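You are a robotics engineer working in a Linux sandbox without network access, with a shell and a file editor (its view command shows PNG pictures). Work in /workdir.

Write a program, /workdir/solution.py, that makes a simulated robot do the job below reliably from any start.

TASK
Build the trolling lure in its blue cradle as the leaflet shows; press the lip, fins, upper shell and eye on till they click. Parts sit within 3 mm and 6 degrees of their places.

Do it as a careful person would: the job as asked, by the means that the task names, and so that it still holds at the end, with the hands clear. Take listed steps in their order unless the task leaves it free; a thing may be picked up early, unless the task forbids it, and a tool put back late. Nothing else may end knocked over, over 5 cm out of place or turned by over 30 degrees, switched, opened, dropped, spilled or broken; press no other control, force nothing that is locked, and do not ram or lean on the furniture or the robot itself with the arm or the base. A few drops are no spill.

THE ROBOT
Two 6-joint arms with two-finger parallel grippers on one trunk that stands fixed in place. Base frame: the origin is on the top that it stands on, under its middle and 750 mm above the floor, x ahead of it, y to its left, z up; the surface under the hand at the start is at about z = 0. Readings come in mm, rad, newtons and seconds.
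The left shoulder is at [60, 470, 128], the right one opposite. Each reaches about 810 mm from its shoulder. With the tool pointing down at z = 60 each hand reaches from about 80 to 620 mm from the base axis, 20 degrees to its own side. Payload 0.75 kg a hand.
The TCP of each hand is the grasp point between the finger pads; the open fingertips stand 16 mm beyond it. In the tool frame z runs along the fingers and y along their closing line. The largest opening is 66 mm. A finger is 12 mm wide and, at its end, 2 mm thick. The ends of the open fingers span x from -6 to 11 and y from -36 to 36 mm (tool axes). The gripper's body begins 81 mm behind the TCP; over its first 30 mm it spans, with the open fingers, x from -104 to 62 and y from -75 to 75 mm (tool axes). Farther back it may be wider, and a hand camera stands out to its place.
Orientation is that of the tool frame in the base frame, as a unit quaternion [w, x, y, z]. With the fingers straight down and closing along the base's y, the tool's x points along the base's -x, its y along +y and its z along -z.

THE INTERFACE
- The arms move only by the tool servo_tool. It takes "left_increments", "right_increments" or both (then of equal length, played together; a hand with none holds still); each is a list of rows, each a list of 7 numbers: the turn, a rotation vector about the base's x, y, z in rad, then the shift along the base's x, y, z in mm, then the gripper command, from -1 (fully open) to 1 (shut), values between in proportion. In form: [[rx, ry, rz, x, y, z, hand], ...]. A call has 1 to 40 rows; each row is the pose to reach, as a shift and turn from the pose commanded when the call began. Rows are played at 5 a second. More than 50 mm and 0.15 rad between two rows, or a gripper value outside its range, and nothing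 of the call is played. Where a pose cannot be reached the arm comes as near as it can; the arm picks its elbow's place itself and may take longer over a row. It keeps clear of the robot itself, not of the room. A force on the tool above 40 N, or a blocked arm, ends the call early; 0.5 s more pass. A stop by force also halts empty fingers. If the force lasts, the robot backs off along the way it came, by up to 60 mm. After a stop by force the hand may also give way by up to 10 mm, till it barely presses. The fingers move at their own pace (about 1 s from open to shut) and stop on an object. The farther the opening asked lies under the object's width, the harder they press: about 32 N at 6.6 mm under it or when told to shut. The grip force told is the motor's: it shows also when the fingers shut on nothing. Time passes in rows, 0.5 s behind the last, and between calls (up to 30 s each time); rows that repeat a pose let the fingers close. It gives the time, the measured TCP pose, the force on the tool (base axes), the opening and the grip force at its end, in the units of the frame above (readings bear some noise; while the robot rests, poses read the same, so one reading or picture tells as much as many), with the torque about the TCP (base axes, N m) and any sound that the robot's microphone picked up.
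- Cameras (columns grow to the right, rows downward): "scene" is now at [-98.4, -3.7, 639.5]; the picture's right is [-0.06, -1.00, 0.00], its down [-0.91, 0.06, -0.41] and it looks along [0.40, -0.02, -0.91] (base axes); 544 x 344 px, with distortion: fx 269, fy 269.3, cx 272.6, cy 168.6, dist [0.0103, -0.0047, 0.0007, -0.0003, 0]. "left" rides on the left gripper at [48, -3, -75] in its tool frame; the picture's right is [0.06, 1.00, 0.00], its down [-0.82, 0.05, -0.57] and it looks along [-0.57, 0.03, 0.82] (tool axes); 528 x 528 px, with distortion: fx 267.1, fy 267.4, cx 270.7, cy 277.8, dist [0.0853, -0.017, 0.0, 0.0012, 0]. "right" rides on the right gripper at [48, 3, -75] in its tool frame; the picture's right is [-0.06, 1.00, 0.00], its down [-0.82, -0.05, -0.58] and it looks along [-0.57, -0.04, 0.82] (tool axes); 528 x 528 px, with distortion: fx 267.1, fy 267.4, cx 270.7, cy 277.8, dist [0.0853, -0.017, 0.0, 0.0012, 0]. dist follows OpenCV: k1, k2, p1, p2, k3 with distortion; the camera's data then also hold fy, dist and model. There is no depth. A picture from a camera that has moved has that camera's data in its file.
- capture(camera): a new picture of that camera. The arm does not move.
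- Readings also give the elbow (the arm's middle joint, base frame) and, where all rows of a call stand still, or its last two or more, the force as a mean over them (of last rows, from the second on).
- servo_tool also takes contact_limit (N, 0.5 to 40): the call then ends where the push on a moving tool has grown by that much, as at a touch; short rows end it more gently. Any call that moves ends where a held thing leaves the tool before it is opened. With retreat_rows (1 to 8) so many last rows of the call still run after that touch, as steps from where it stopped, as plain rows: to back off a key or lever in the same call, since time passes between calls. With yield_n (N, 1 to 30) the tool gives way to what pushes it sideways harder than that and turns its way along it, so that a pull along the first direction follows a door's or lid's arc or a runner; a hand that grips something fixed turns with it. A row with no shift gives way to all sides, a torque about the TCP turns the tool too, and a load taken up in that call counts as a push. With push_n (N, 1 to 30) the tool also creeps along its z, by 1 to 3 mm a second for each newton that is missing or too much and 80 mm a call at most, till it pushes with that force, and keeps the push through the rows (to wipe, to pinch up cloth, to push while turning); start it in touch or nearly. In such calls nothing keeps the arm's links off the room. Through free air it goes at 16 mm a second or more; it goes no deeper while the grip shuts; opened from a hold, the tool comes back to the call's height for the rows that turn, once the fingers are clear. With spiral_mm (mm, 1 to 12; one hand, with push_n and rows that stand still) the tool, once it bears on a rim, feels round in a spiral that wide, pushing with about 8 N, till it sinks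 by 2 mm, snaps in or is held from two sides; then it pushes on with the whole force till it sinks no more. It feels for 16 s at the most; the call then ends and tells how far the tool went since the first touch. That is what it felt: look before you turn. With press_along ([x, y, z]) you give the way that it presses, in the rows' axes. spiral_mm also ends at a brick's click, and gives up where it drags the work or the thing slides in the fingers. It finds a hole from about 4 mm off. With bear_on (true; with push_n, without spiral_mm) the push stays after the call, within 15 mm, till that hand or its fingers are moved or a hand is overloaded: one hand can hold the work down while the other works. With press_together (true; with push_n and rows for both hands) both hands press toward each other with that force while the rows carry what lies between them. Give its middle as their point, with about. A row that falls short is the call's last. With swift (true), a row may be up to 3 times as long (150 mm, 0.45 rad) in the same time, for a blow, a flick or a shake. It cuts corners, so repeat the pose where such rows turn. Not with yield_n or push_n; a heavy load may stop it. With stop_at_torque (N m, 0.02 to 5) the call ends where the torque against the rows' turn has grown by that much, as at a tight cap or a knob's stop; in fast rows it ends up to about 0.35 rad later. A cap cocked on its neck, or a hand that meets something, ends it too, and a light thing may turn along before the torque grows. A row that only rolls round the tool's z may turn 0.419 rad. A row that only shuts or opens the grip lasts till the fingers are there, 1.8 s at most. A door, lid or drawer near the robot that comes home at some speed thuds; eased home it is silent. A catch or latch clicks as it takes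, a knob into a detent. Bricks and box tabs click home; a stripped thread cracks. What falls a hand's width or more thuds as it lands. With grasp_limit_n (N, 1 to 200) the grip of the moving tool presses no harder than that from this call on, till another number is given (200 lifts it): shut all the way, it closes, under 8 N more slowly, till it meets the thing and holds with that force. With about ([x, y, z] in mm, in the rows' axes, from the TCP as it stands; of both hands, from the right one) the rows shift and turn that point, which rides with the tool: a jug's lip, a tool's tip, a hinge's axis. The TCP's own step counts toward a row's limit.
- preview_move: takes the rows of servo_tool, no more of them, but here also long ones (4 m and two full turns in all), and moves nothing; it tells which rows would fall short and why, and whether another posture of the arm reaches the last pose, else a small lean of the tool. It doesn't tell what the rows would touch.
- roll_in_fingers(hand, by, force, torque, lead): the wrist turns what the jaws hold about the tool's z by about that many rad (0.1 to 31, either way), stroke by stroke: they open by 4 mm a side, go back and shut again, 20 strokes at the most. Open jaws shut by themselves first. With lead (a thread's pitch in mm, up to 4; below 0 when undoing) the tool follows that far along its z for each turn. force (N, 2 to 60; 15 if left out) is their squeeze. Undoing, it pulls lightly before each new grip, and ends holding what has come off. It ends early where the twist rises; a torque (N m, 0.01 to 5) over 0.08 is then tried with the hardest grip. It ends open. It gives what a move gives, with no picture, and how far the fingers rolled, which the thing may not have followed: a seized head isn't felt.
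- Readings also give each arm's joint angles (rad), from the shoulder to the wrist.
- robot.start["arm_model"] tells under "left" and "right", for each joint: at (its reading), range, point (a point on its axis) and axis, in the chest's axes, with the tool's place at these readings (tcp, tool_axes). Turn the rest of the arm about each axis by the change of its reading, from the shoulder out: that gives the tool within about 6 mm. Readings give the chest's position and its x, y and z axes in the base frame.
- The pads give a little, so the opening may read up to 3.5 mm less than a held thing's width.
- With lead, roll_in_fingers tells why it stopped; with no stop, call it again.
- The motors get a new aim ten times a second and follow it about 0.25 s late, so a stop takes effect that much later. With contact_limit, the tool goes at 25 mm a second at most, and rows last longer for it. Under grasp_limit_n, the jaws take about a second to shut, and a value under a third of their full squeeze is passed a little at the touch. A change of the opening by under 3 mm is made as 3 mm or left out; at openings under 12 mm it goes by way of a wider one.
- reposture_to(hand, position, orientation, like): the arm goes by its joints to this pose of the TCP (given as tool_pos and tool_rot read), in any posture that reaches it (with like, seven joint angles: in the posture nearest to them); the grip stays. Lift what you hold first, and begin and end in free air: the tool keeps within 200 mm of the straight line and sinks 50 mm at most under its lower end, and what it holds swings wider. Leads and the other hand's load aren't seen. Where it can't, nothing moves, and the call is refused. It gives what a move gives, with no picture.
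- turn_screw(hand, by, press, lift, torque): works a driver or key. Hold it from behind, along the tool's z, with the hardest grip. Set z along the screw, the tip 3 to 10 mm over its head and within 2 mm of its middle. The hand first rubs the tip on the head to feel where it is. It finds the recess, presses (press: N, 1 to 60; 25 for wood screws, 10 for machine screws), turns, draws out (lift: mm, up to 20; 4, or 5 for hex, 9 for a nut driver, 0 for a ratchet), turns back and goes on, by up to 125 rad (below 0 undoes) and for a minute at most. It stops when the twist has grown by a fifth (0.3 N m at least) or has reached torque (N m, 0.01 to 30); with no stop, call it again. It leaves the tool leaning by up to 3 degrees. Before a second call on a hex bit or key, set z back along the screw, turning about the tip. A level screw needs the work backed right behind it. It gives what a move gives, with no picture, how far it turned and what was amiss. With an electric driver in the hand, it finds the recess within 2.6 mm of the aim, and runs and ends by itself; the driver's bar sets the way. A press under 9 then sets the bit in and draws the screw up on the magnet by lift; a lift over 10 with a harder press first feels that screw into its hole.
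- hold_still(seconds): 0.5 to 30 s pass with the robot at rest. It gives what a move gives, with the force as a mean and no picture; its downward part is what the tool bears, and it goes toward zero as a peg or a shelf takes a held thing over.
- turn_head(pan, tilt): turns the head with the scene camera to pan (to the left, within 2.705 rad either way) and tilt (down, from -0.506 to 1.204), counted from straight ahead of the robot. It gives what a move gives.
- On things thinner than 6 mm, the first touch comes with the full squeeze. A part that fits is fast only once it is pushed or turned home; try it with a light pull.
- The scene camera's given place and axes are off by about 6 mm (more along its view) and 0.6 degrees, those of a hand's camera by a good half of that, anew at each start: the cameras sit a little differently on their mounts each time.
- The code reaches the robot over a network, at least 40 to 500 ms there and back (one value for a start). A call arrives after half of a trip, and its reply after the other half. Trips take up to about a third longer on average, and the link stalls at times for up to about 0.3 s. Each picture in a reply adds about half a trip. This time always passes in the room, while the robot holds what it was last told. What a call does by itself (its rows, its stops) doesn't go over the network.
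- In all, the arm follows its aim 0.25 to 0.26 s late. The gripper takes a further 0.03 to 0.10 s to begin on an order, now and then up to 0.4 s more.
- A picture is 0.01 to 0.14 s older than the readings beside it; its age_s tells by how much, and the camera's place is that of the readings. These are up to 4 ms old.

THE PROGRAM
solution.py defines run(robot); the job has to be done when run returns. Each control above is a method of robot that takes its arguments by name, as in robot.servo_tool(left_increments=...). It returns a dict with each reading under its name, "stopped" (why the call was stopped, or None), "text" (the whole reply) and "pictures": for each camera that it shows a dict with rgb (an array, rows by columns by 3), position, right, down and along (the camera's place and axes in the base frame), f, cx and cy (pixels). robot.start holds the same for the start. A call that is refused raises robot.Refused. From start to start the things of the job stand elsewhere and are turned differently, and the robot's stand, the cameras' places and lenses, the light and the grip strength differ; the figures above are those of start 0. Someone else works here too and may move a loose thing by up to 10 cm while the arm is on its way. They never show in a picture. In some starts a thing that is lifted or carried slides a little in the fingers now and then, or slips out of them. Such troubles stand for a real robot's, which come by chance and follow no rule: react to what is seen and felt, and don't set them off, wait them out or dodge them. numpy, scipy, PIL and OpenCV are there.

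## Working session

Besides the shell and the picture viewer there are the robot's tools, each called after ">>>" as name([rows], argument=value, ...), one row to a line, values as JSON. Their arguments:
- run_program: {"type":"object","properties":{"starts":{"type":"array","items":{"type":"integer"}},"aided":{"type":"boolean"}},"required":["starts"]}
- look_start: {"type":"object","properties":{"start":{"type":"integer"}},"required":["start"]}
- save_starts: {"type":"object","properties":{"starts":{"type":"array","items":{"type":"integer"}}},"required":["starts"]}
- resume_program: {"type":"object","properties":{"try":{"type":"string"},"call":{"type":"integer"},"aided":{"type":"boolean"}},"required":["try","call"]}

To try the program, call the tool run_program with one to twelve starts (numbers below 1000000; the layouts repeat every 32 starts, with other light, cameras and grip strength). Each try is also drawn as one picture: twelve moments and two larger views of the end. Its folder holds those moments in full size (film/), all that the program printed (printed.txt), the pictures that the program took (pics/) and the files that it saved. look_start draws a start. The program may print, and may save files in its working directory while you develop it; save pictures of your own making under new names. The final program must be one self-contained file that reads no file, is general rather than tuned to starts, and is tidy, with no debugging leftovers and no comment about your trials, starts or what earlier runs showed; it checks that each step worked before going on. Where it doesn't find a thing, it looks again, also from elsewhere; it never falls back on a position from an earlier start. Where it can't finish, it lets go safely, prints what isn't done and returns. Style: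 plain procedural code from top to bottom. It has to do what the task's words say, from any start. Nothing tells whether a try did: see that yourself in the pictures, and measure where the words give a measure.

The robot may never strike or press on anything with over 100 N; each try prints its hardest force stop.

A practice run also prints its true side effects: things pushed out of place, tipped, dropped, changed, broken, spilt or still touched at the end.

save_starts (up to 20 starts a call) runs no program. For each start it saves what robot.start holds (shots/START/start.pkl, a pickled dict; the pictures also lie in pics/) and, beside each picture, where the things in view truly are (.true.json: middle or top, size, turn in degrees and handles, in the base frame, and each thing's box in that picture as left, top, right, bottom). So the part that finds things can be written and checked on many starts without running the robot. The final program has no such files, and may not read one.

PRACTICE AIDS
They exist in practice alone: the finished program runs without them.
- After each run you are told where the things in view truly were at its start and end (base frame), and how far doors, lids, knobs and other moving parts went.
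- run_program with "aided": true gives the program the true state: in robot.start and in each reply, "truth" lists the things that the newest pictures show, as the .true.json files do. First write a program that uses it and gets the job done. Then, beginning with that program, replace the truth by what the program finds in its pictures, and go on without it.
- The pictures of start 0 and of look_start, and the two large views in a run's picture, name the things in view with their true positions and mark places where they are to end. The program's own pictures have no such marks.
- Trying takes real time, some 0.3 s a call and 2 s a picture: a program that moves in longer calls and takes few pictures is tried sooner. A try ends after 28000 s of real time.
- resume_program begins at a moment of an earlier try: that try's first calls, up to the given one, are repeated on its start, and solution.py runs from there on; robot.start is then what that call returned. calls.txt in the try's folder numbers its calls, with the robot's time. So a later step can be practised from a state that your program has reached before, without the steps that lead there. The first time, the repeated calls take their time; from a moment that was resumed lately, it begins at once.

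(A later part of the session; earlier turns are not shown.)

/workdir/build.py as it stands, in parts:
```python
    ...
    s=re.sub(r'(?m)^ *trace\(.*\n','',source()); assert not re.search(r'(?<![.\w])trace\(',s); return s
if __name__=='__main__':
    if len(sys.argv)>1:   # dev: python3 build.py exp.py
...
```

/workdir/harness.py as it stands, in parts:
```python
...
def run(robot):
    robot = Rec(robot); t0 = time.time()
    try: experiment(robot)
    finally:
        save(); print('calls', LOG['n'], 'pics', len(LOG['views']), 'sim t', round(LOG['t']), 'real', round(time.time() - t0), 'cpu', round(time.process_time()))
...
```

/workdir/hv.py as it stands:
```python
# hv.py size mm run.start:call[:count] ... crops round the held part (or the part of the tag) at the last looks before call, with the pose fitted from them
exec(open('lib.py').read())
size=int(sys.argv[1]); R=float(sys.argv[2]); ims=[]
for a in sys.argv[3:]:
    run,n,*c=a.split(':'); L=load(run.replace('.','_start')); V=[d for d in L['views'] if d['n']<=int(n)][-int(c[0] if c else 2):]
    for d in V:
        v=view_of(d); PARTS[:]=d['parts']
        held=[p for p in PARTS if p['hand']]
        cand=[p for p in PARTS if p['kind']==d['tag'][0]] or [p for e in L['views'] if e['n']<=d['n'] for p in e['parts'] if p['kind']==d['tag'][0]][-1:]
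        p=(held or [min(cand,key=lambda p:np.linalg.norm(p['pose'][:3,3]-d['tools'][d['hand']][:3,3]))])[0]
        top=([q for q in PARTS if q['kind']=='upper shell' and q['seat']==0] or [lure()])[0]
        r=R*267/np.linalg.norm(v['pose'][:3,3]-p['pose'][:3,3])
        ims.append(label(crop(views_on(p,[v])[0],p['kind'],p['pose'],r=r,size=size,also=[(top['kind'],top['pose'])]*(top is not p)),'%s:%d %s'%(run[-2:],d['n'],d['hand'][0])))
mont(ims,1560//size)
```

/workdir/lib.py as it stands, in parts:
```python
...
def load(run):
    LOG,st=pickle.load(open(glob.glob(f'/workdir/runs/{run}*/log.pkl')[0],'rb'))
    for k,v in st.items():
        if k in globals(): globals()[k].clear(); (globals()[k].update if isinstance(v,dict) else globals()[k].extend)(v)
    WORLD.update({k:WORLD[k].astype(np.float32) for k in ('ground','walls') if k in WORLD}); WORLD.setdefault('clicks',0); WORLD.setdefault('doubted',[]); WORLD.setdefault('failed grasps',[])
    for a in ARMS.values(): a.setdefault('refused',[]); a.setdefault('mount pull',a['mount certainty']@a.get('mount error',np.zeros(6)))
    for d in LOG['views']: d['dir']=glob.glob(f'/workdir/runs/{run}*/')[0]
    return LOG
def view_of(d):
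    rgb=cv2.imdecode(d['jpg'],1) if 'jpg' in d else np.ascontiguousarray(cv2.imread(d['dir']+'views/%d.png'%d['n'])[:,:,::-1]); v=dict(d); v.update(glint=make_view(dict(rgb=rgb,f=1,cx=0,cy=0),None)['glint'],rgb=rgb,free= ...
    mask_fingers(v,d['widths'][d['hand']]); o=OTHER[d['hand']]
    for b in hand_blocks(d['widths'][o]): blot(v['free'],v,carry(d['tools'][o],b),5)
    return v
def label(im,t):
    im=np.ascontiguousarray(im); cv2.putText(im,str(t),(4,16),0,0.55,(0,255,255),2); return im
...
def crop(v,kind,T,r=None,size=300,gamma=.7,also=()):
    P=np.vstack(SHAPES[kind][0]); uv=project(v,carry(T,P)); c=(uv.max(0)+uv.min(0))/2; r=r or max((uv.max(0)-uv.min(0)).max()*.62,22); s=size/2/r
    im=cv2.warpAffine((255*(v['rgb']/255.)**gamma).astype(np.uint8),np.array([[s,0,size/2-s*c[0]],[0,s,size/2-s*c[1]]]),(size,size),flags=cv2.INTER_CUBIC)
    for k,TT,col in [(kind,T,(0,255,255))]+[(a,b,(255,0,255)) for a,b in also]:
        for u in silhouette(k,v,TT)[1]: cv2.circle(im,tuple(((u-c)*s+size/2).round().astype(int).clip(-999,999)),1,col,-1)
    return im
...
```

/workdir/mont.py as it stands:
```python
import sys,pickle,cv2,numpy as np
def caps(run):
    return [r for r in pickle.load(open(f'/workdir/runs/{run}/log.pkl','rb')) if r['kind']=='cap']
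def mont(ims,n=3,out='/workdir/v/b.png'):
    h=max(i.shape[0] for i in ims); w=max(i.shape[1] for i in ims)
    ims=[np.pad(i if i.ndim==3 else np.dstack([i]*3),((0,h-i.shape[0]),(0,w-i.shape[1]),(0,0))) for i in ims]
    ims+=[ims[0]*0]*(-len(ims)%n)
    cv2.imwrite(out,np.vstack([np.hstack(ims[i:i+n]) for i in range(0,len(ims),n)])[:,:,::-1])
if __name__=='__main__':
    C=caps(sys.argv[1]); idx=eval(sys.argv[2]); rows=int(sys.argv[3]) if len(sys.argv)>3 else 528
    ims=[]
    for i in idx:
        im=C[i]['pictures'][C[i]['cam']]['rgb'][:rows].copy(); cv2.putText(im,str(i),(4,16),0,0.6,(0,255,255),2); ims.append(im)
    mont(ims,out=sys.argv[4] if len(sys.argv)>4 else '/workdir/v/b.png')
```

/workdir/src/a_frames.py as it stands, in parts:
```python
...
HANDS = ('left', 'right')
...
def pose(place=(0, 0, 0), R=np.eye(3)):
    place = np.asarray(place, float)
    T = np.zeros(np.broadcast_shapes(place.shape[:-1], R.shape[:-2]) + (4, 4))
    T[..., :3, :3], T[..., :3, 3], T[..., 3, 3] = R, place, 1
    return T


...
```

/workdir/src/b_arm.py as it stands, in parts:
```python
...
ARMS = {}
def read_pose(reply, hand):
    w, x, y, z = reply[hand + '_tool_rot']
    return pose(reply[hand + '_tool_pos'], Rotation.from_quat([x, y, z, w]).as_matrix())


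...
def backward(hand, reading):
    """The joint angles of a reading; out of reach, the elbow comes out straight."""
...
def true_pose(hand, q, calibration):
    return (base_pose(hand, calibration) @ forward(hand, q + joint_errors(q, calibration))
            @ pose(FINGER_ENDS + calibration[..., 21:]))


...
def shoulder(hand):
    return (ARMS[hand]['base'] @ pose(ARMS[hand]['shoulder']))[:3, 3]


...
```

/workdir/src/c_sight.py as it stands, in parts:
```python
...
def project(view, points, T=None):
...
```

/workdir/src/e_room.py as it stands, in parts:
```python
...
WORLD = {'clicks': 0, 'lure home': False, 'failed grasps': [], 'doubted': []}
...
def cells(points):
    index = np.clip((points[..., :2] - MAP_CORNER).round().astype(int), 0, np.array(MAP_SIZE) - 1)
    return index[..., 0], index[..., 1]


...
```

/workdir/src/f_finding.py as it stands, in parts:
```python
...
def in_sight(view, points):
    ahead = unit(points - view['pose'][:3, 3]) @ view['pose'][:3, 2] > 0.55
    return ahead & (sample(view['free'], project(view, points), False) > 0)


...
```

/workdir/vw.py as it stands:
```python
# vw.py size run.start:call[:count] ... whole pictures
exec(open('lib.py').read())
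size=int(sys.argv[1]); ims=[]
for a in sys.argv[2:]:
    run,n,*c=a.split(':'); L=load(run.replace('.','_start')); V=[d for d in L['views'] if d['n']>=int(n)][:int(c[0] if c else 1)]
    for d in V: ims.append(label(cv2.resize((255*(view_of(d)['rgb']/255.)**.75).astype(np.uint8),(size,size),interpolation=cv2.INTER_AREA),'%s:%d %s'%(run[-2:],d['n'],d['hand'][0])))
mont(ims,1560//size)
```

View /workdir/v/b.png

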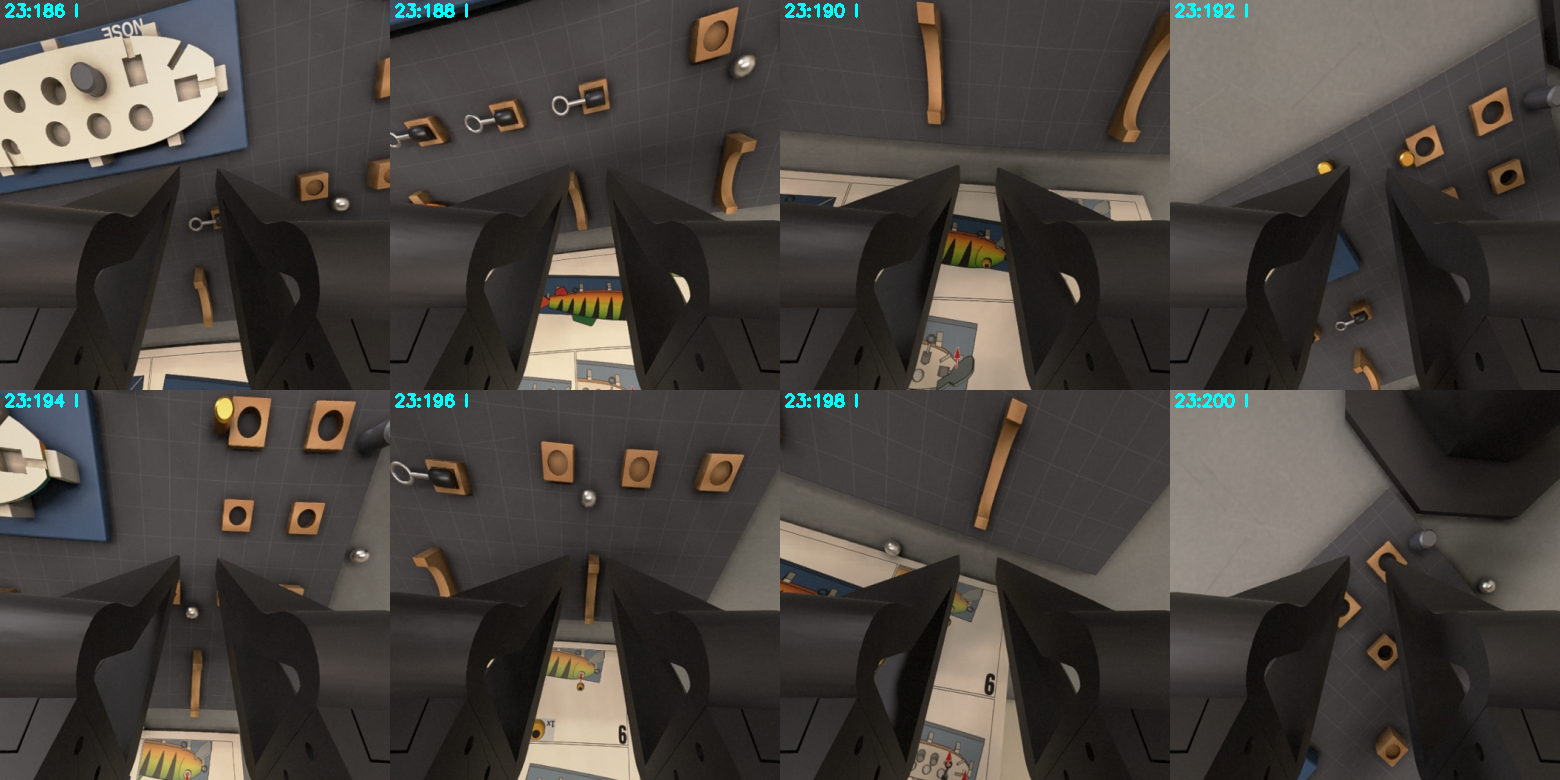

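```bash
cd /workdir && awk '$1>=399' runs/037_start24/trace.txt | grep -vE 'search|watch' | cut -c1-150 | head -24; cat > mosaic.py <<'E'
# mosaic.py run.start x0 x1 y0 y1 z scale [from to]: best-view ortho mosaic (y to the left, x up)
exec(open('lib.py').read())
def mosaic(run,x0,x1,y0,y1,z,s,a=0,b=9999):
    L=load(run.replace('.','_start')); xs=np.arange(x1,x0,-1/s); ys=np.arange(y1,y0,-1/s)
    P=np.stack([*np.meshgrid(xs,ys,indexing='ij'),np.full((len(xs),len(ys)),z)],-1)
    best=np.zeros(P.shape[:2]); im=np.zeros(P.shape,np.uint8)
    for d in L['views']:
        if not a<=d['n']<=b or d['tools'][d['hand']][2,3]<60: continue
        v=view_of(d); r=P-v['pose'][:3,3]; n=np.linalg.norm(r,axis=-1); w=in_sight(v,P)*(-r[...,2]/n)**3/n
        m=w>best; best[m]=w[m]; im[m]=cv2.remap((255*(v['rgb']/255.)**.7).astype(np.uint8),project(v,P).astype(np.float32),None,cv2.INTER_LINEAR)[m]
    for x in range(int(np.ceil(x0/50)*50),int(x1),50): cv2.putText(im,str(x),(0,int((x1-x)*s)+4),0,.4,(0,255,255),1)
    for y in range(int(np.ceil(y0/50)*50),int(y1),50): cv2.putText(im,str(y),(int((y1-y)*s)-10,12),0,.4,(0,255,255),1)
    w=(WORLD['walls'][cells(P)]>0).astype(np.uint8); im[cv2.morphologyEx(w,cv2.MORPH_GRADIENT,np.ones((2,2)))>0]=(255,0,255)
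    return im
if __name__=='__main__':
    cv2.imwrite('v/b.png',mosaic(sys.argv[1],*map(float,sys.argv[2:]))[:,:,::-1])
E
python3 mosaic.py 037.24 -300 300 -560 560 6 1.35 0 640
```

```text
399 lure [-72. 1.9 43.9] r[-0.1 0.3 0.1] 0.80
399 seat [-1.5 0. 0. ] r[0. 0. 0.] 0.87 2
399 ===== ball 2
399 MARK ball2 653
494 plan right ball@[-109.9 61.3 27.7] s0.42 False 8.89
506 confirm ball@[-109.9 61.3 27.7] s0.42 ball@[-112.2 64.3 27.7] s0.57
518 at right [ 0.1 -0.5 0.6] r[ 0.3 -0.1 -0.5] lean 0 4.40
519 shut 0.00
519 lifted 0.00
643 plan left ball@[-110.8 67.6 27.7] s0.31 False 7.97
651 confirm ball@[-110.8 67.6 27.7] s0.31 ball@[-106.3 72.6 27.7] s0.00
776 plan right ball@[-110.9 67.5 27.7] s0.27 False 10.68
785 confirm ball@[-110.9 67.5 27.7] s0.27 ball@[-112.4 66. 27.7] s0.47
798 at right [ 0.2 0.8 -0.4] r[-0.9 0.3 0.3] lean 10 6.27
799 shut 0.00
799 lifted 0.00
925 park both
```

View /workdir/v/b.png

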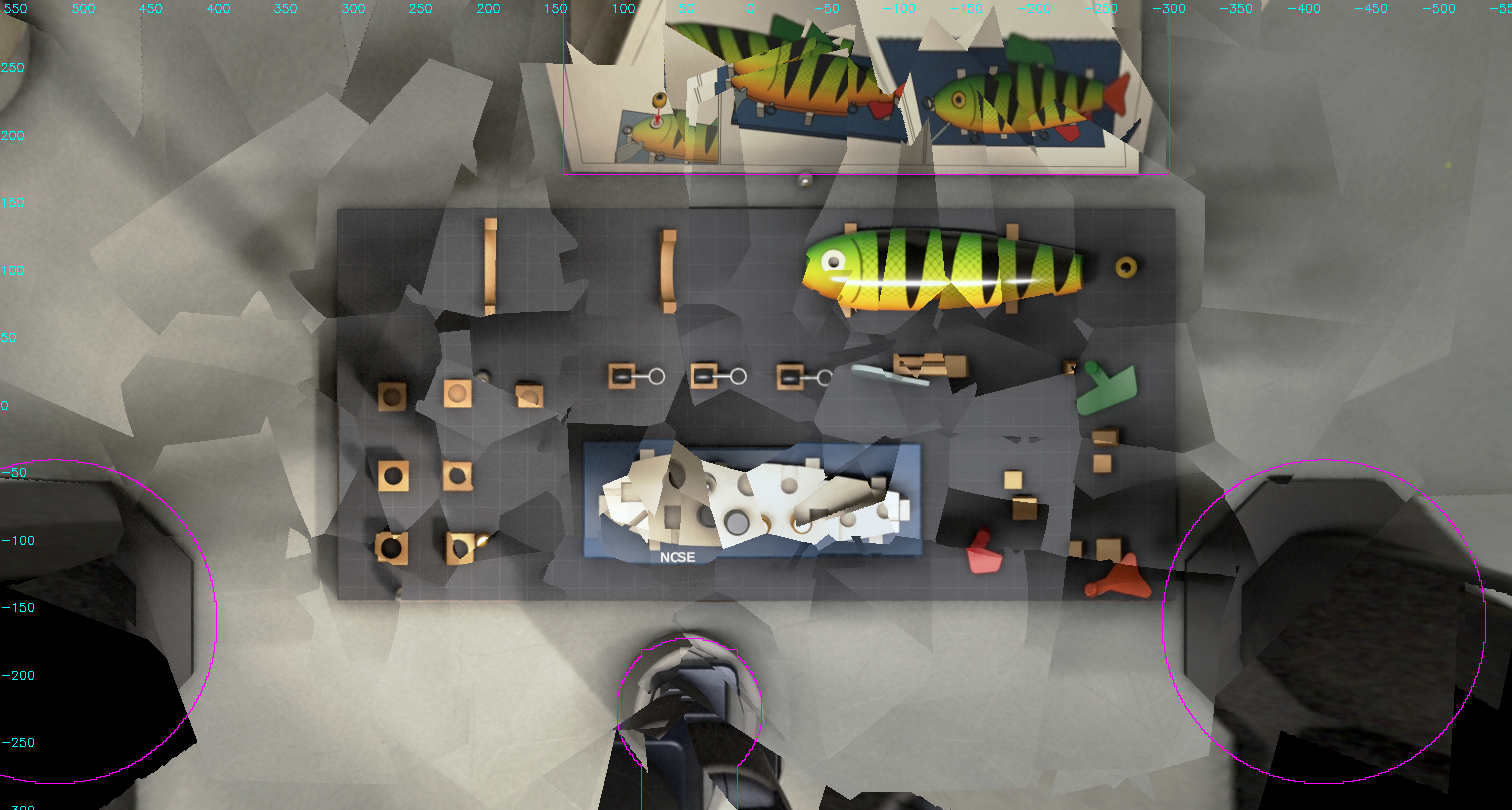

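```bash
cd /workdir && cat > t71.py <<'E'
exec(open('lib.py').read())
L=load('037_start24'); P=np.array([-139,264,16.]); ims=[]
for d in L['views']:
    if d['n']>640: break
    v=view_of(d)
    if in_sight(v,P[None])[0] and np.linalg.norm(v['pose'][:3,3]-P)<330:
        ims.append(label(crop(v,'ball',pose(P),r=40,size=195),'%d %d'%(d['n'],np.linalg.norm(v['pose'][:3,3]-P))))
print(len(ims)); mont(ims[:24],8)
E
python3 t71.py
```

```text
25
```

View /workdir/v/b.png

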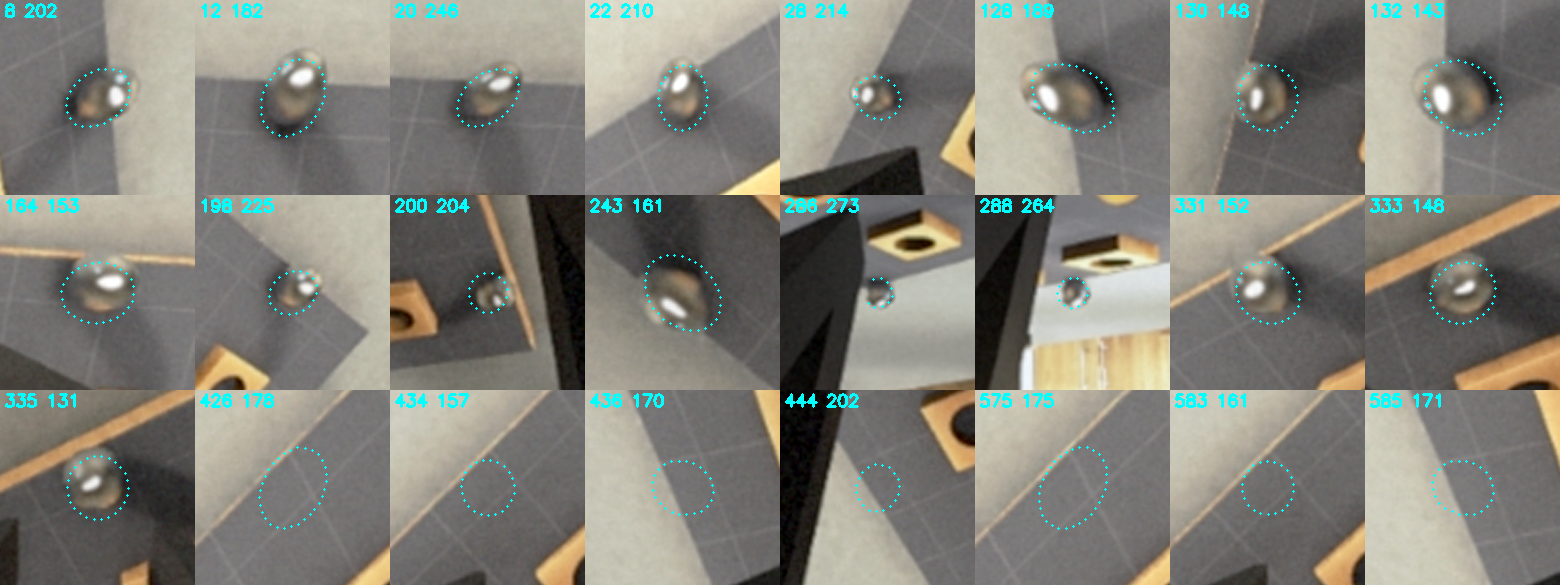

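```bash
cd /workdir
python3 sm.py 037_start19 'belly|eye' | cut -c1-1400; python3 sm.py 037_start21 'lead 1|lip' | cut -c1-1200; python3 sm.py 037_start26 'lip|eye' | cut -c1-2200;  python3 sm.py 037_start27 'ball 2|lip|brass 0' | cut -c1-900; python3 sm.py 037_start22 'lip|brass 1|upper' | cut -c1-900
```

```text
19 625 belly fin 0: R0.7 w7.6@642 mmm h5.7 <stoppedinrow3(> f1.7 p24 s.37 POKE1.3 p30 s.51 POKE1.1 p30 s.50 {unclicked } R0.6 w7.6@737 mmm h1.0 p18 <snap> p21
19 934 eye 0: R3.5 c.00 S Rr39. w12.6@962 {down [-0. -0.7 -0.9] r[-0.7 0.8 0.3] [-0.4 -0} Lr33. w12.4@996 {down [-4.2 -1.2 0.5] r[-0.3 0.8 0.7] [ 2.31 1} S Lr51. w12.4@1030 {down [-1. 1.7 -0.5] r[0.4 0.5 0.5] [-3.57 2.9} Lr44. w12.6@1066 {down [-0.2 0.6 -0.6] r[-0.3 0.7 0.4] [ 2.8 -0} S Lr63. w12.4@1102 {down [-1. 0.7 0.5] r[-0.1 0.2 -0.1] [0.11 1.4} Lr56. w12.4@1142 {down [-2.5 0.8 -0.9] r[-0.1 0.3 0.4] [-5.76 3} S Lr76. w12.6@1175 {down [ 2.2 -1.4 1.2] r[0.1 0.7 0.4] [-3.78 2.} Lr69. w21.8@1205 Lr70. w12.4@1230 {down [-0.5 0.3 0.8] r[-0.7 -0.2 0.3] [-0.19 0} S Lr87. w12.4@1268 {down [ 1. -1.6 0.1] r[-0.4 0.4 0.1] [ 0.71 1.} Lr79. w12.4@1305 {down [ 1.9 -0.6 -0.1] r[-0.6 0.2 0.3] [1.5 0.} S Lr99. w12.4@1339 {down [ 0.8 -2.6 0.3] r[-0.6 0.2 -0.1] [ 0.33 } Lr94. w12.6@1373 {down [0. 0. 0.7] r[-0.4 0.4 0.1] [-5.76 3.76 } S Lr111 w12.6@1404 {down [-0.3 -0.6 -0.2] r[-0. 0.3 0.5] [ 1.32 1} Lr105 w12.4@1438 {down [1.2 1.3 0.9] r[-0.3 0.4 0. ] [-5.87 3.1} Lr123 w12.4@1469 {down [-0.8 1.4 -1.1] r[ 0.4 -0. -0.7] [-1.26 } Lr121 c.27 Lr129 w12.6@1514 {down [-0.8 -0. -0.5] r[-0.3 0.6 0.2] [-0.66 3} Lr120 w12.6@1549 {down [ 2.6 0.2 -0.4] r[-0.9 -0.1 -0.1] [-0.48} L0.0 w12.4@1583 mm h1.0 p24 s.47 POKE0.5 p12 <snap> p15 {park both}
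21 199 lead 1: SS L4.8 c.15 SSSS Linf S Linf SSSSSS Linf SSSSSS Lr43. c.06 S Linf SSSSSSSS L4.8 w11.4@362 mm h1.6 s.55
21 730 lip 0: R2.4 w1.8@747 mm h7.5 <stoppedinrow3(> f0.9 p24 s.61 POKE1.2 p24 {reseat } {reseat } {reseat } {reseat } s.00 s.14 SSSS {strayed lip@[-97. 105.7 43. ] s0.62 [-1.4 0.4 -3} L19. w1.8@916 mmm h1.0 p24 {reseat } s.00 s.71 POKE1.6 p18 <snap> p21
26 549 lip 0: {escape right [-60. 0. 0.]} SSSS Rr53. c.30 Rr37. w13.0@659 {down [ 0.7 -0.1 -0.3] r[ 0. -0.1 0.4] [-0.41 } Rr20. w48.9@688 {down [1.7 0.6 0.2] r[-0.2 0.4 -0. ] [-0.5 -0.} L1.4 w1.8@719 mm h0.8 p24 s.50 POKE0.1 p24 s.62 POKE0.1 p24 s.57 {unclicked } Lr52. w1.8@812 {down [-0.9 0.2 -0.6] r[ 0.1 0. -0.4] [-1.51 0} Lr20. w48.9@852 {down [-1.4 0.8 -0.1] r[-0.4 0. 0.1] [-0.42 1.} L0.9 w1.8@887 mm h6.9 <stoppedinrow3(> f1.4 p24 s.39 POKE1.3 p18 <snap> p21
26 1182 eye 0: R4.5 w12.5@1198 mm h0.3 p24 s.36 <stoppedinrow6(> POKE-23.7 p30 s.00 s.04 SSSSSS {strayed eye@[-58.4 99.3 64.8] s0.68 [ 8.8 17.9 2} L0.1 w12.5@1331 mm h7.4 <[6.4,9.9,-1.0]> f6.3 mm h7.2 <[7.3,9.1,-1.2]> f5.7 mm h7.4 <[-7.7,1.5,-3.8> f3.6 mmm h8.1 <[-6.8,-6.2,0.7> f8.6 {down [-1.3 0. 1.4] r[0.1 0.2 0.5] [ 2.39 1.03} Lr29. c.23 SSSSSS Lr24. c.26 S L0.9 w12.5@1483 mm h7.0 <[1.0,3.5,-0.5]> f6.4 mmmm h7.2 <[0.3,9.0,-1.1]> f6.4 mm h7.4 <[-0.1,3.8,-0.4> f6.9 mm h6.8 <[-7.4,6.7,-2.5> f3.9 {down [ 0.1 -0.2 -1.1] r[0.3 0.4 0.3] [-1.12 1} S Lr17. w12.5@1609 {down [ 0.7 -0.9 -1.5] r[ 0.2 1.4 -0.9] [1.29 } S Lr32. w12.5@1646 {down [-4.8 2.7 0.5] r[-0.7 0.4 0.2] [ 3.79 0.} S Lr51. w12.5@1675 {down [-3. -0.6 0. ] r[-0.6 -2.3 -0.2] [1.28 1} Lr43. w12.5@1712 {down [-2.5 1.3 1.2] r[-0.2 0.7 0.1] [2.79 1.1} S Lr52. w13.0@1742 {down [ 1.3 0.6 -0.5] r[0.1 0.4 0.2] [-5.83 1.} Lr54. w12.5@1778 {down [-5.7 0.2 -1.1] r[-0.1 0.5 -0.2] [-4.43 } S L0.0 w12.5@1806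 mmm h2.9 p24 {reseat } s.02 s.08 SSSS {strayed eye@[-202.6 209.9 7.5] s0.58 [-135.6 130} Lr63. w12.7@1911 {down [ 0.9 -0. -0.9] r[0.2 0.5 0.3] [-0.09 -0} S Lr59. w12.5@1942 {down [-3.4 -1.7 -0.6] r[ 0.2 -0.3 -0.2] [-0.4} L0.0 w12.5@1970 mmmmm h2.4 p24 s.32 POKE2.2 p12 <snap> p15 {reseat } {park both}
27 196 brass 0: L0.4 c.00 S L0.3 w9.5@225 mmmmm h1.5 s.43
27 393 ball 2: SSS R3.5 w10.2@507 mm h4.4 s.87
27 671 lip 0: R1.5 w1.8@691 mm h7.1 <stoppedinrow3(> f1.1 p24 s.37 POKE1.0 p24 s.47 POKE-0.1 p15 <snap> p18
22 267 brass 1: S L5.6 w9.4@330 mm h2.2 s.54
22 632 lip 0: R2.1 w1.8@657 mmm h1.0 p24 s.48 POKE0.8 p15 <snap> p18 {reseat }
22 913 upper shell 0: R0.2 w52.6@933 mmmmm h2.2 p18 <snap> p21
```

```bash
cd /workdir && awk '$1>=1182 && $1<=1400' runs/037_start26/trace.txt | grep -vE ' (search|shut|lifted|at) ' | cut -c1-150 | head -75; python3 hv.py 260 30 037.26:1215:2 037.26:1238:2 037.26:1262:2 037.26:1345:2 037.26:1365:2 037.26:1385:2 037.26:1500:2 037.26:1530:2 037.26:1825:2
```

```text
1182 lure [-72.1 1.9 44.6] r[-0.1 -0.4 -0.1] 0.70
1182 ===== eye 0
1182 MARK eye0 2040
1182 plan right eye@[ 61.1 -296.1 17.3] s0.72 False 4.59
1190 confirm eye@[ 61.1 -296.1 17.3] s0.72 eye@[ 60.8 -295.4 17.7] s0.81
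1190 rested [ 0.2 -0.2 -0.5] r[-3.3 -2.2 -0.2] 0.71 0.81
1203 watch left 2473 149 [-0.46 -0.68 -0.57] 0.55
1206 lure [-72.2 1.6 44.6] r[-0.2 -0.4 -0. ] 0.80
1206 held [-1.4 -0.3 -0.5] r[-0.3 -1. -0.2] 0.46
1206 miss [3.3 1.6 3.4] r[ 1.7 -0. 0. ]
1216 lure [-72.3 1.5 44.6] r[-0.3 -0.4 -0. ] 0.75
1216 held [0.1 0.1 0.2] r[ 0.2 -0.9 0.1] 0.53
1216 miss [-0.4 -0. 0.8] r[2.2 0. 0. ]
1219 low [-0.34 0.11 0.26] [2.24 4.93 3.8 ]
1220 press 12 [-67.36 85.75 63.86] [ 4. 8. 11.]
1221 press 15 [-67.39 85.58 63.76] [ 1. 3. 11.]
1222 press 18 [-67.46 85.49 63.29] [ 3. 10. 17.]
1223 press 21 [-67.45 85.39 63.19] [-1. -1. 17.]
1224 press 24 [-67.45 85.24 63.06] [-2. -4. 18.]
1230 watch none
1230 lure [-72.2 1.1 44.6] r[-0.3 -0.4 -0. ] 0.72
1230 seat [-0.3 0.4 0.5] r[-0.1 0. -0. ] 0.36 2
1240 poke [-28.07 -84.85 -23.68] [-2. -0.33 0.9 ]
1241 press 12 [-96.98 -6.13 43.26] [-4. -9. -2.]
1242 press 15 [-99.13 -7.16 36.99] [-3. 2. 11.]
1243 press 18 [-102.37 -7.49 29.64] [-4. -0. 12.]
1244 press 21 [-102.37 -7.39 29.14] [-2. 8. 23.]
1245 press 24 [-102.53 -7.61 28.96] [-2. 6. 22.]
1246 press 27 [-103.82 -6.82 26.51] [-0. 13. 27.]
1247 press 30 [-105.24 -5.48 23.22] [-4. -2. 19.]
1251 lure [-72.2 0.9 44.8] r[-0.3 -0.4 -0. ] 0.04
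1251 seat [0. 0. 0.] r[-0. -0. 0.] 0.00 0
1257 seat [ 0. -0.2 -0.1] r[ 0. -0. 0.] 0.04 2
1318 rested [ 4.3 1.9 -13.5] r[-0.2 3.5 -0.2] 0.09 0.68
1318 strayed eye@[-58.4 99.3 64.8] s0.68 [ 8.8 17.9 2.4] r[ 0.5 -3.1 0. ]
1318 plan left eye@[-58.4 99.3 64.8] s0.68 False 0.12
1324 confirm eye@[-58.4 99.3 64.8] s0.68 eye@[-58.3 99.4 64.6] s0.72
1324 rested [ -2.5 -1.5 -13.2] r[ 1.5 -0.7 0.1] 0.16 0.72
1334 watch right 19295 279 [-0.06 0.82 -0.57] 0.21
1337 lure [-70.7 18.7 45.5] r[-0.5 -0. -0.2] 0.19
1337 held [-0.5 -0.3 0.2] r[-1. 0.2 -0. ] 0.50
1337 miss [ 0.8 1.1 -8.8] r[-0.8 1. -0. ]
1344 lure [-72. 0.8 44.2] r[-0.4 -0.4 0.1] 0.07
1344 held [ 0. -0. 0.1] r[ 0.6 -1. -0. ] 0.61
1344 miss [ 0.1 -0.2 0.1] r[-0.3 -0.1 -0. ]
1346 low [-0.24 0.72 7.43] [-1.35 4.08 20.1 ]
1347 reply [6.4, 9.9, -1.0]
1349 felt [6.5 8.69 6.29] [-0.41 1.09 18.7 ]
1354 watch right 0 274 [-0.07 0.83 -0.56] 0.20
1356 lure [-71.6 -9.9 46.4] r[-5.3 0. -0.2] 0.16
1356 held [-0.2 0.1 0. ] r[-0. 0.3 -0. ] 0.54
1356 miss [ 0.1 0.2 -11.4] r[-0.6 0.1 -0. ]
1364 lure [-72.2 0.8 44. ] r[-0.6 -0.4 -0.1] 0.08
1364 held [0.3 0.1 0.1] r[ 0.4 -0.3 -0.1] 0.63
1364 miss [-0.1 -0.4 0.2] r[-0.9 -0.7 -0. ]
1366 low [ 0.81 -0.26 7.17] [ 0.39 1.11 17.2 ]
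1367 reply [7.3, 9.1, -1.2]
1369 felt [9.16 7.19 5.71] [ 2.31 -0.87 13.3 ]
1374 watch right 0 273 [-0.07 0.83 -0.55] 0.18
1376 lure [-71.8 0.7 45.3] r[-0.3 -0.4 -0.1] 0.07
1376 held [-0.3 -0. -0.5] r[-0.5 2.6 -0. ] 0.49
1376 miss [ 0.6 -0.9 -12.5] r[-2.6 0.5 -0. ]
1382 lure [-72.3 0.7 45.1] r[-0.5 -0.4 0. ] 0.07
1382 held [ 0.1 0. -0.1] r[-0.4 1.8 -0.1] 0.56
1382 miss [0.2 0. 0.5] r[-0.6 1.1 -0. ]
1384 low [ 0.43 -0.21 7.38] [ 0.46 3.01 18.9 ]
1385 reply [-7.7, 1.5, -3.8]
1387 felt [-7.35 1.56 3.62] [-1.19 -0.42 13.4 ]
1390 watch right 0 273 [-0.08 0.83 -0.55] 0.13
1392 lure [-71.8 1. 45.3] r[-0.8 -0.4 -0.2] 0.09
1392 held [-4.8 -0.1 -5.7] r[ 0.4 -18.4 0. ] 0.30
1392 miss [ -3.2 5.4 -22. ] r[19. 0.4 0.1]
```

View /workdir/v/b.png

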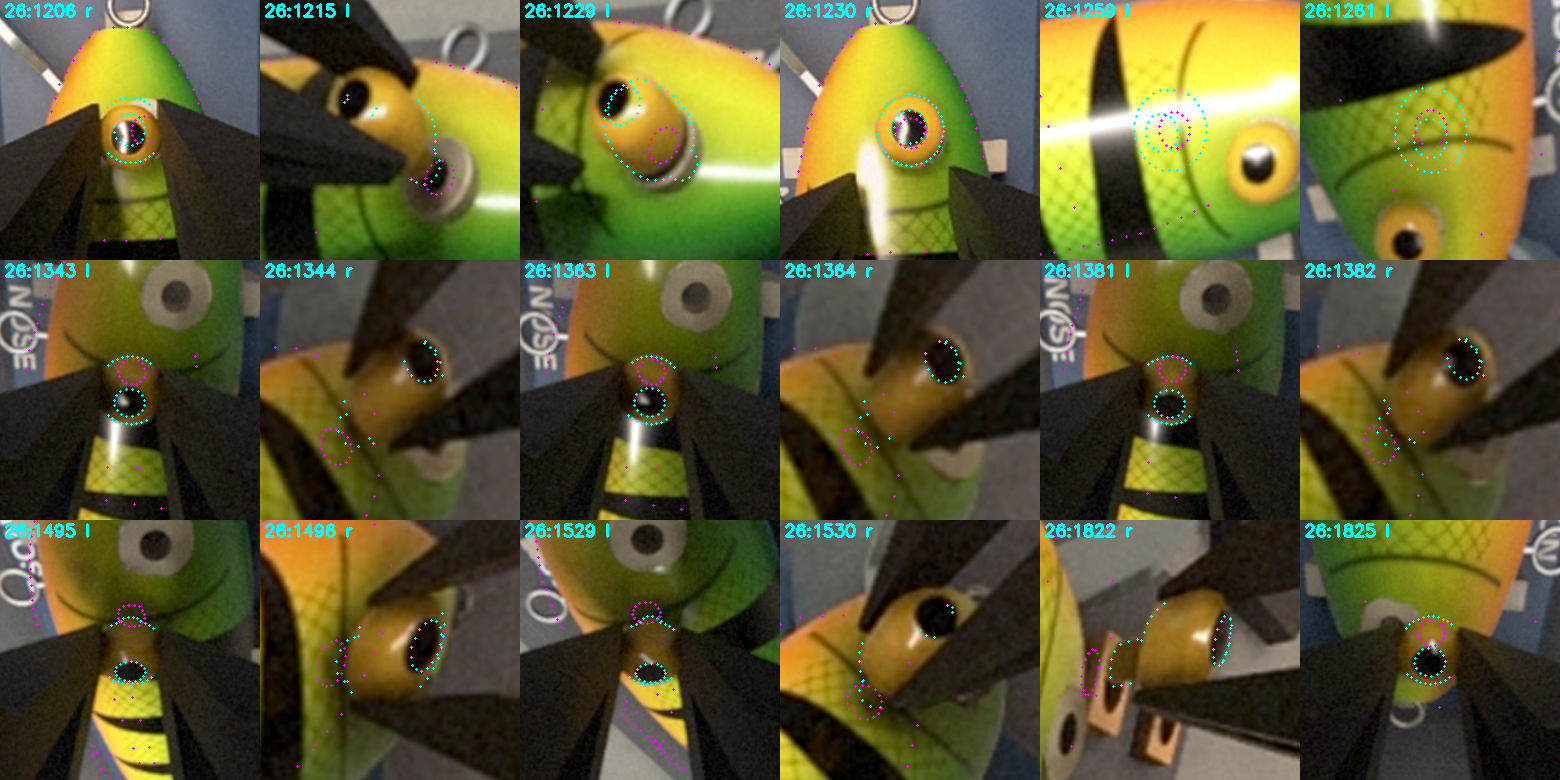

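```bash
cd /workdir && cat > t72.py <<'E'
exec(open('lib.py').read())
L=load('037_start26')
for n,name,k,r in L['calls']:
    if 1224<=n<=1241 and 't' in r:
        h='left' if 'left_increments' in k else 'right'
        q={s:backward(s,read_pose(r,s)) for s in HANDS}; T=true_pose(h,q[h],ARMS[h]['calibration'])
        print(n,h,k[h+'_increments'][1],np.round(k[h+'_increments'][2],2),T[:3,3].round(),T[:3,2].round(2),q[h].round(2),r[h+'_ft_force'],r['stopped'] and r['stopped'][:150])
print({s:true_pose(s,q[s],ARMS[s]['calibration'])[:3,3].round() for s in HANDS}, shoulder('right'))
E
python3 t72.py; python3 vw.py 390 037.26:1229:4
```

```text
1224 right 6 [ -0.03   0.01   0.    -0.9   -4.04 -13.48   1.  ] [-68.  85.  63.] [ 0.    0.49 -0.87] [1.22 1.12 0.49 0.23 1.04 2.68] [-1.8, -4.2, 18.5] None
1225 right 6 [ 0.07 -0.02 -0.    1.99  9.18 32.4   1.  ] [-68.  85.  63.] [ 0.    0.49 -0.87] [1.22 1.12 0.49 0.23 1.04 2.68] [-0.7, -3.0, 9.3] None
1226 right 3 [0.   0.   0.   0.   0.   0.   0.42] [-69.  86.  64.] [-0.    0.49 -0.87] [1.22 1.12 0.49 0.24 1.04 2.68] [0.4, 4.1, 0.3] None
1227 right 7 [ 0.    0.    0.    1.68 -2.09 17.39  0.42] [-69.  81.  63.] [-0.01  0.46 -0.89] [1.22 1.12 0.47 0.23 1.08 2.7 ] [-3.2, -7.1, -0.3] None
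1228 right 8 [ 0.04 -0.02  0.    0.12 -9.44 28.08  0.42] [-69.  70.  65.] [-0.01  0.46 -0.89] [1.22 1.06 0.58 0.23 1.04 2.68] [3.0, 9.2, 1.0] None
1231 left 12 [  0.22  -0.78  -0.42 -41.12 109.19 116.04  -1.  ] [-45. 266. 179.] [-0.   -0.01 -1.  ] [-0.42 -0.18  1.87 -0.04  1.47  0.06] [3.6, -2.0, 1.5] None
1232 right 6 [ -0.31   0.11   0.03 -23.68 -49.35  26.42   1.  ] [-88.  17. 114.] [-0.1   0.21 -0.97] [1.21 1.11 0.27 0.21 1.59 2.77] [-0.7, -3.8, -0.9] None
1233 right 18 [ -0.18   0.04   1.6  -23.97 -83.71 -28.18   1.  ] [-116.  -78.   90.] [-0.12 -0.31 -0.94] [1.26 1.19 0.19 0.08 2.07 1.24] [-0.7, -0.2, 1.3] None
1234 right 7 [  -0.     -0.03   -0.      5.82   18.99 -116.64    1.  ] [-113.  -63.   28.] [-0.1  -0.3  -0.95] [1.27 1.27 0.26 0.06 1.92 1.25] [-1.9, -4.3, -0.3] stopped in row 6 (right hand): the force on the tool passed its limit at 61 N (the readings are from after the stop); the commanded pose is now the me
1235 right 12 [ 0.3  -0.1   0.   21.1  54.22 31.03  1.  ] [-95.  -3.  46.] [-0.01 -0.02 -1.  ] [1.27 1.33 0.04 0.05 1.78 1.23] [-1.4, 1.2, 1.6] None
1236 right 26 [ 0.    0.    0.   28.57 82.78 31.66  1.  ] [-95.  -3.  46.] [-0.01 -0.02 -1.  ] [1.27 1.32 0.05 0.05 1.77 1.23] [-2.1, 1.1, 1.0] None
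1237 right 26 [ 0.    0.    0.   30.37 82.94 27.93  1.  ] [-95.  -3.  46.] [-0.01 -0.02 -1.  ] [1.27 1.32 0.06 0.05 1.77 1.23] [-2.3, 2.8, -0.1] None
1238 right 25 [ 0.    0.    0.   30.4  83.06 22.93  1.  ] [-95.  -3.  46.] [-0.01 -0.02 -1.  ] [1.27 1.32 0.06 0.05 1.77 1.23] [-1.6, 2.5, -0.9] None
1239 right 25 [ 0.    0.    0.   30.4  83.07 19.93  1.  ] [-95.  -3.  46.] [-0.01 -0.02 -1.  ] [1.27 1.32 0.06 0.05 1.77 1.23] [-1.3, 0.3, 0.5] None
1240 right 25 [ 0.    0.    0.   30.41 83.07 18.93  1.  ] [-95.  -3.  46.] [-0.01 -0.02 -1.  ] [1.27 1.32 0.05 0.05 1.77 1.23] [-2.0, -0.3, 0.9] None
1241 right 6 [ -0.03   0.01  -0.    -0.63  -2.66 -15.64   1.  ] [-97.  -6.  43.] [-0.01 -0.02 -1.  ] [1.27 1.27 0.17 0.05 1.72 1.22] [-4.2, -8.7, -1.7] None
{'left': array([-45., 266., 178.]), 'right': array([-97.,  -6.,  43.])} [-245.28 -575.65  128.4 ]
```

View /workdir/v/b.png

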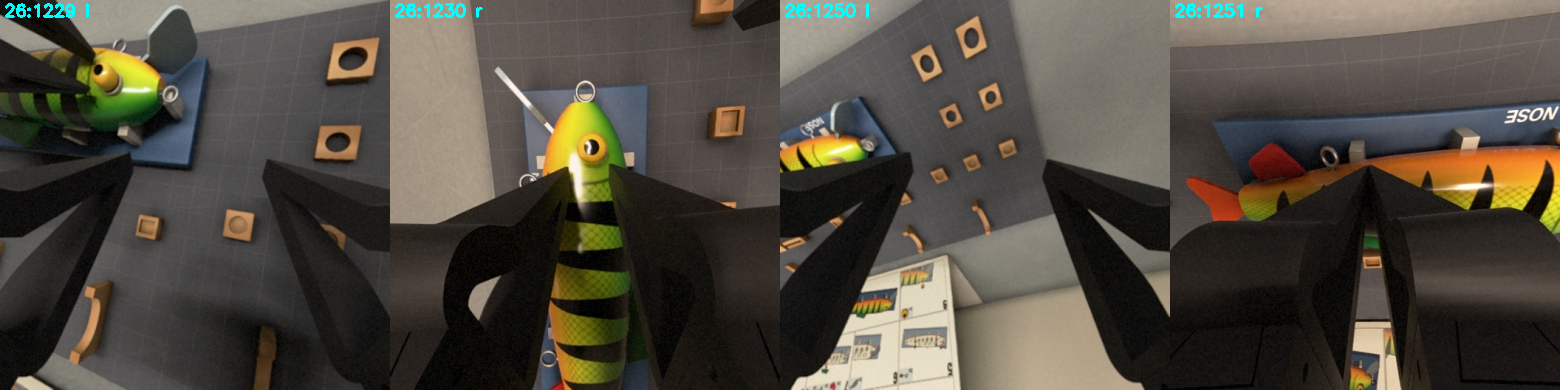

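```bash
cd /workdir; awk '$1>=760 && $1<=1009' runs/037_start21/trace.txt | grep -vE ' (search|shut|lifted|at|watch|held|miss) ' | cut -c1-130 | awk '!($2=="press" && $3!=24 && $3!=12)' | head -70
```

```text
768 lure [-71.9 2.2 43.8] r[ 0.2 -0.1 -0. ] 0.86
771 low [0.66 0.23 7.48] [1.9 3.2 8.3]
776 felt [0.84 1.22 0.9 ] [0.9 0.6 7. ]
778 press 12 [-85.75 91.36 46.45] [-2. -1. 5.]
781 press 24 [-85.83 91.23 45.72] [-1. 3. 21.]
787 lure [-71.9 1.7 43.6] r[ 0.2 0.1 -0. ] 0.91
787 seat [-0.3 0.1 0.1] r[-1.3 -0.7 -0.4] 0.61 2
799 poke [0.09 1.53 1.19] [1.2 1.9 8.4]
800 press 12 [-86.28 93.22 51.93] [ 0. 0. 10.]
804 press 24 [-87.46 90.97 50.48] [ 1. 2. 23.]
810 lure [-72.5 2.2 49.1] r[-0.1 -2.9 0.1] 0.38
810 reseat
830 lure [-71.3 1.7 49.7] r[ 0.7 -6.2 0.1] 0.42
830 reseat
853 lure [-70.8 2.9 49.8] r[ 1.1 -8.4 -0.1] 0.41
853 reseat
866 lure [-71. 3.4 49.1] r[ 1.5 -9.6 0. ] 0.51
866 reseat
880 seat [0. 0. 0.] r[0. 0. 0.] 0.00 0
886 seat [-0.2 0.2 0.3] r[ 0.3 0.1 -0.3] 0.14 2
898 rested [1.1 0.1 4.8] r[-2. 25.2 2.1] 0.18 0.63
898 strayed lip@[-97. 105.7 43. ] s0.62 [-1.4 0.4 -3.3] r[ 6. -11.4 1.4]
898 plan left lip@[-97. 105.7 43. ] s0.62 False 19.88
904 confirm lip@[-97. 105.7 43. ] s0.62 lip@[-97.4 105.3 43. ] s0.71
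904 rested [-4.2 3.5 4.1] r[ 1. 24.4 -0.6] 0.17 0.71
922 lure [-70.5 3. 47. ] r[ 0.9 -17.8 -0.2] 0.83
933 lure [-70.5 3.2 46.7] r[ 0.9 -18.3 -0.1] 0.86
938 lure [-70.6 3.1 46.8] r[ 0.9 -18.2 -0.1] 0.86
942 low [0.22 3.01 0.99] [ 0. -2.3 4.7]
944 press 12 [-83.96 90.89 46.9 ] [0. 2. 6.]
948 press 24 [-84.09 90.64 45.42] [ 1. -2. 24.]
954 lure [-69.9 2.2 47.3] r[ 0.2 -23.1 0.2] 0.86
954 reseat
976 rock [-72.64 9.88 42.3 ] [ 1.7 -3.3 2.4]
977 rock [-72.23 10.18 41.4 ] [ 1. -10.8 5.1]
978 rock [-72.14 9.22 40.95] [ 0.5 7.8 10.6]
979 rock [-72.14 9.12 40.95] [-0.3 2.7 10.1]
987 lure [-72. 1.7 43.8] r[-0.2 -0.1 0. ] 0.76
987 seat [0. 0. 0.] r[-0. -0. -0.] 0.00 0
991 seat [-0.2 0. 0.3] r[ 0. -1. -1.7] 0.71 2
1001 poke [ 0.33 -0.53 1.57] [ 0.1 -5.4 10.4]
1002 press 12 [-86.13 90.73 51.86] [ 0. -4. 11.]
1005 reply snap
1009 lure [-71.9 1.9 44.3] r[-0.3 -1.8 0.2] 0.83
1009 ===== belly fin 0
1009 MARK belly fin0 2270
1009 plan right belly fin@[-122.9 -181.7 14.3] s0.71 False 0.88
```

```bash
cd /workdir && python3 vw.py 390 037.21:770:2 037.21:790:2 037.21:806:2 037.21:950:2
```

```text
(no output)
```

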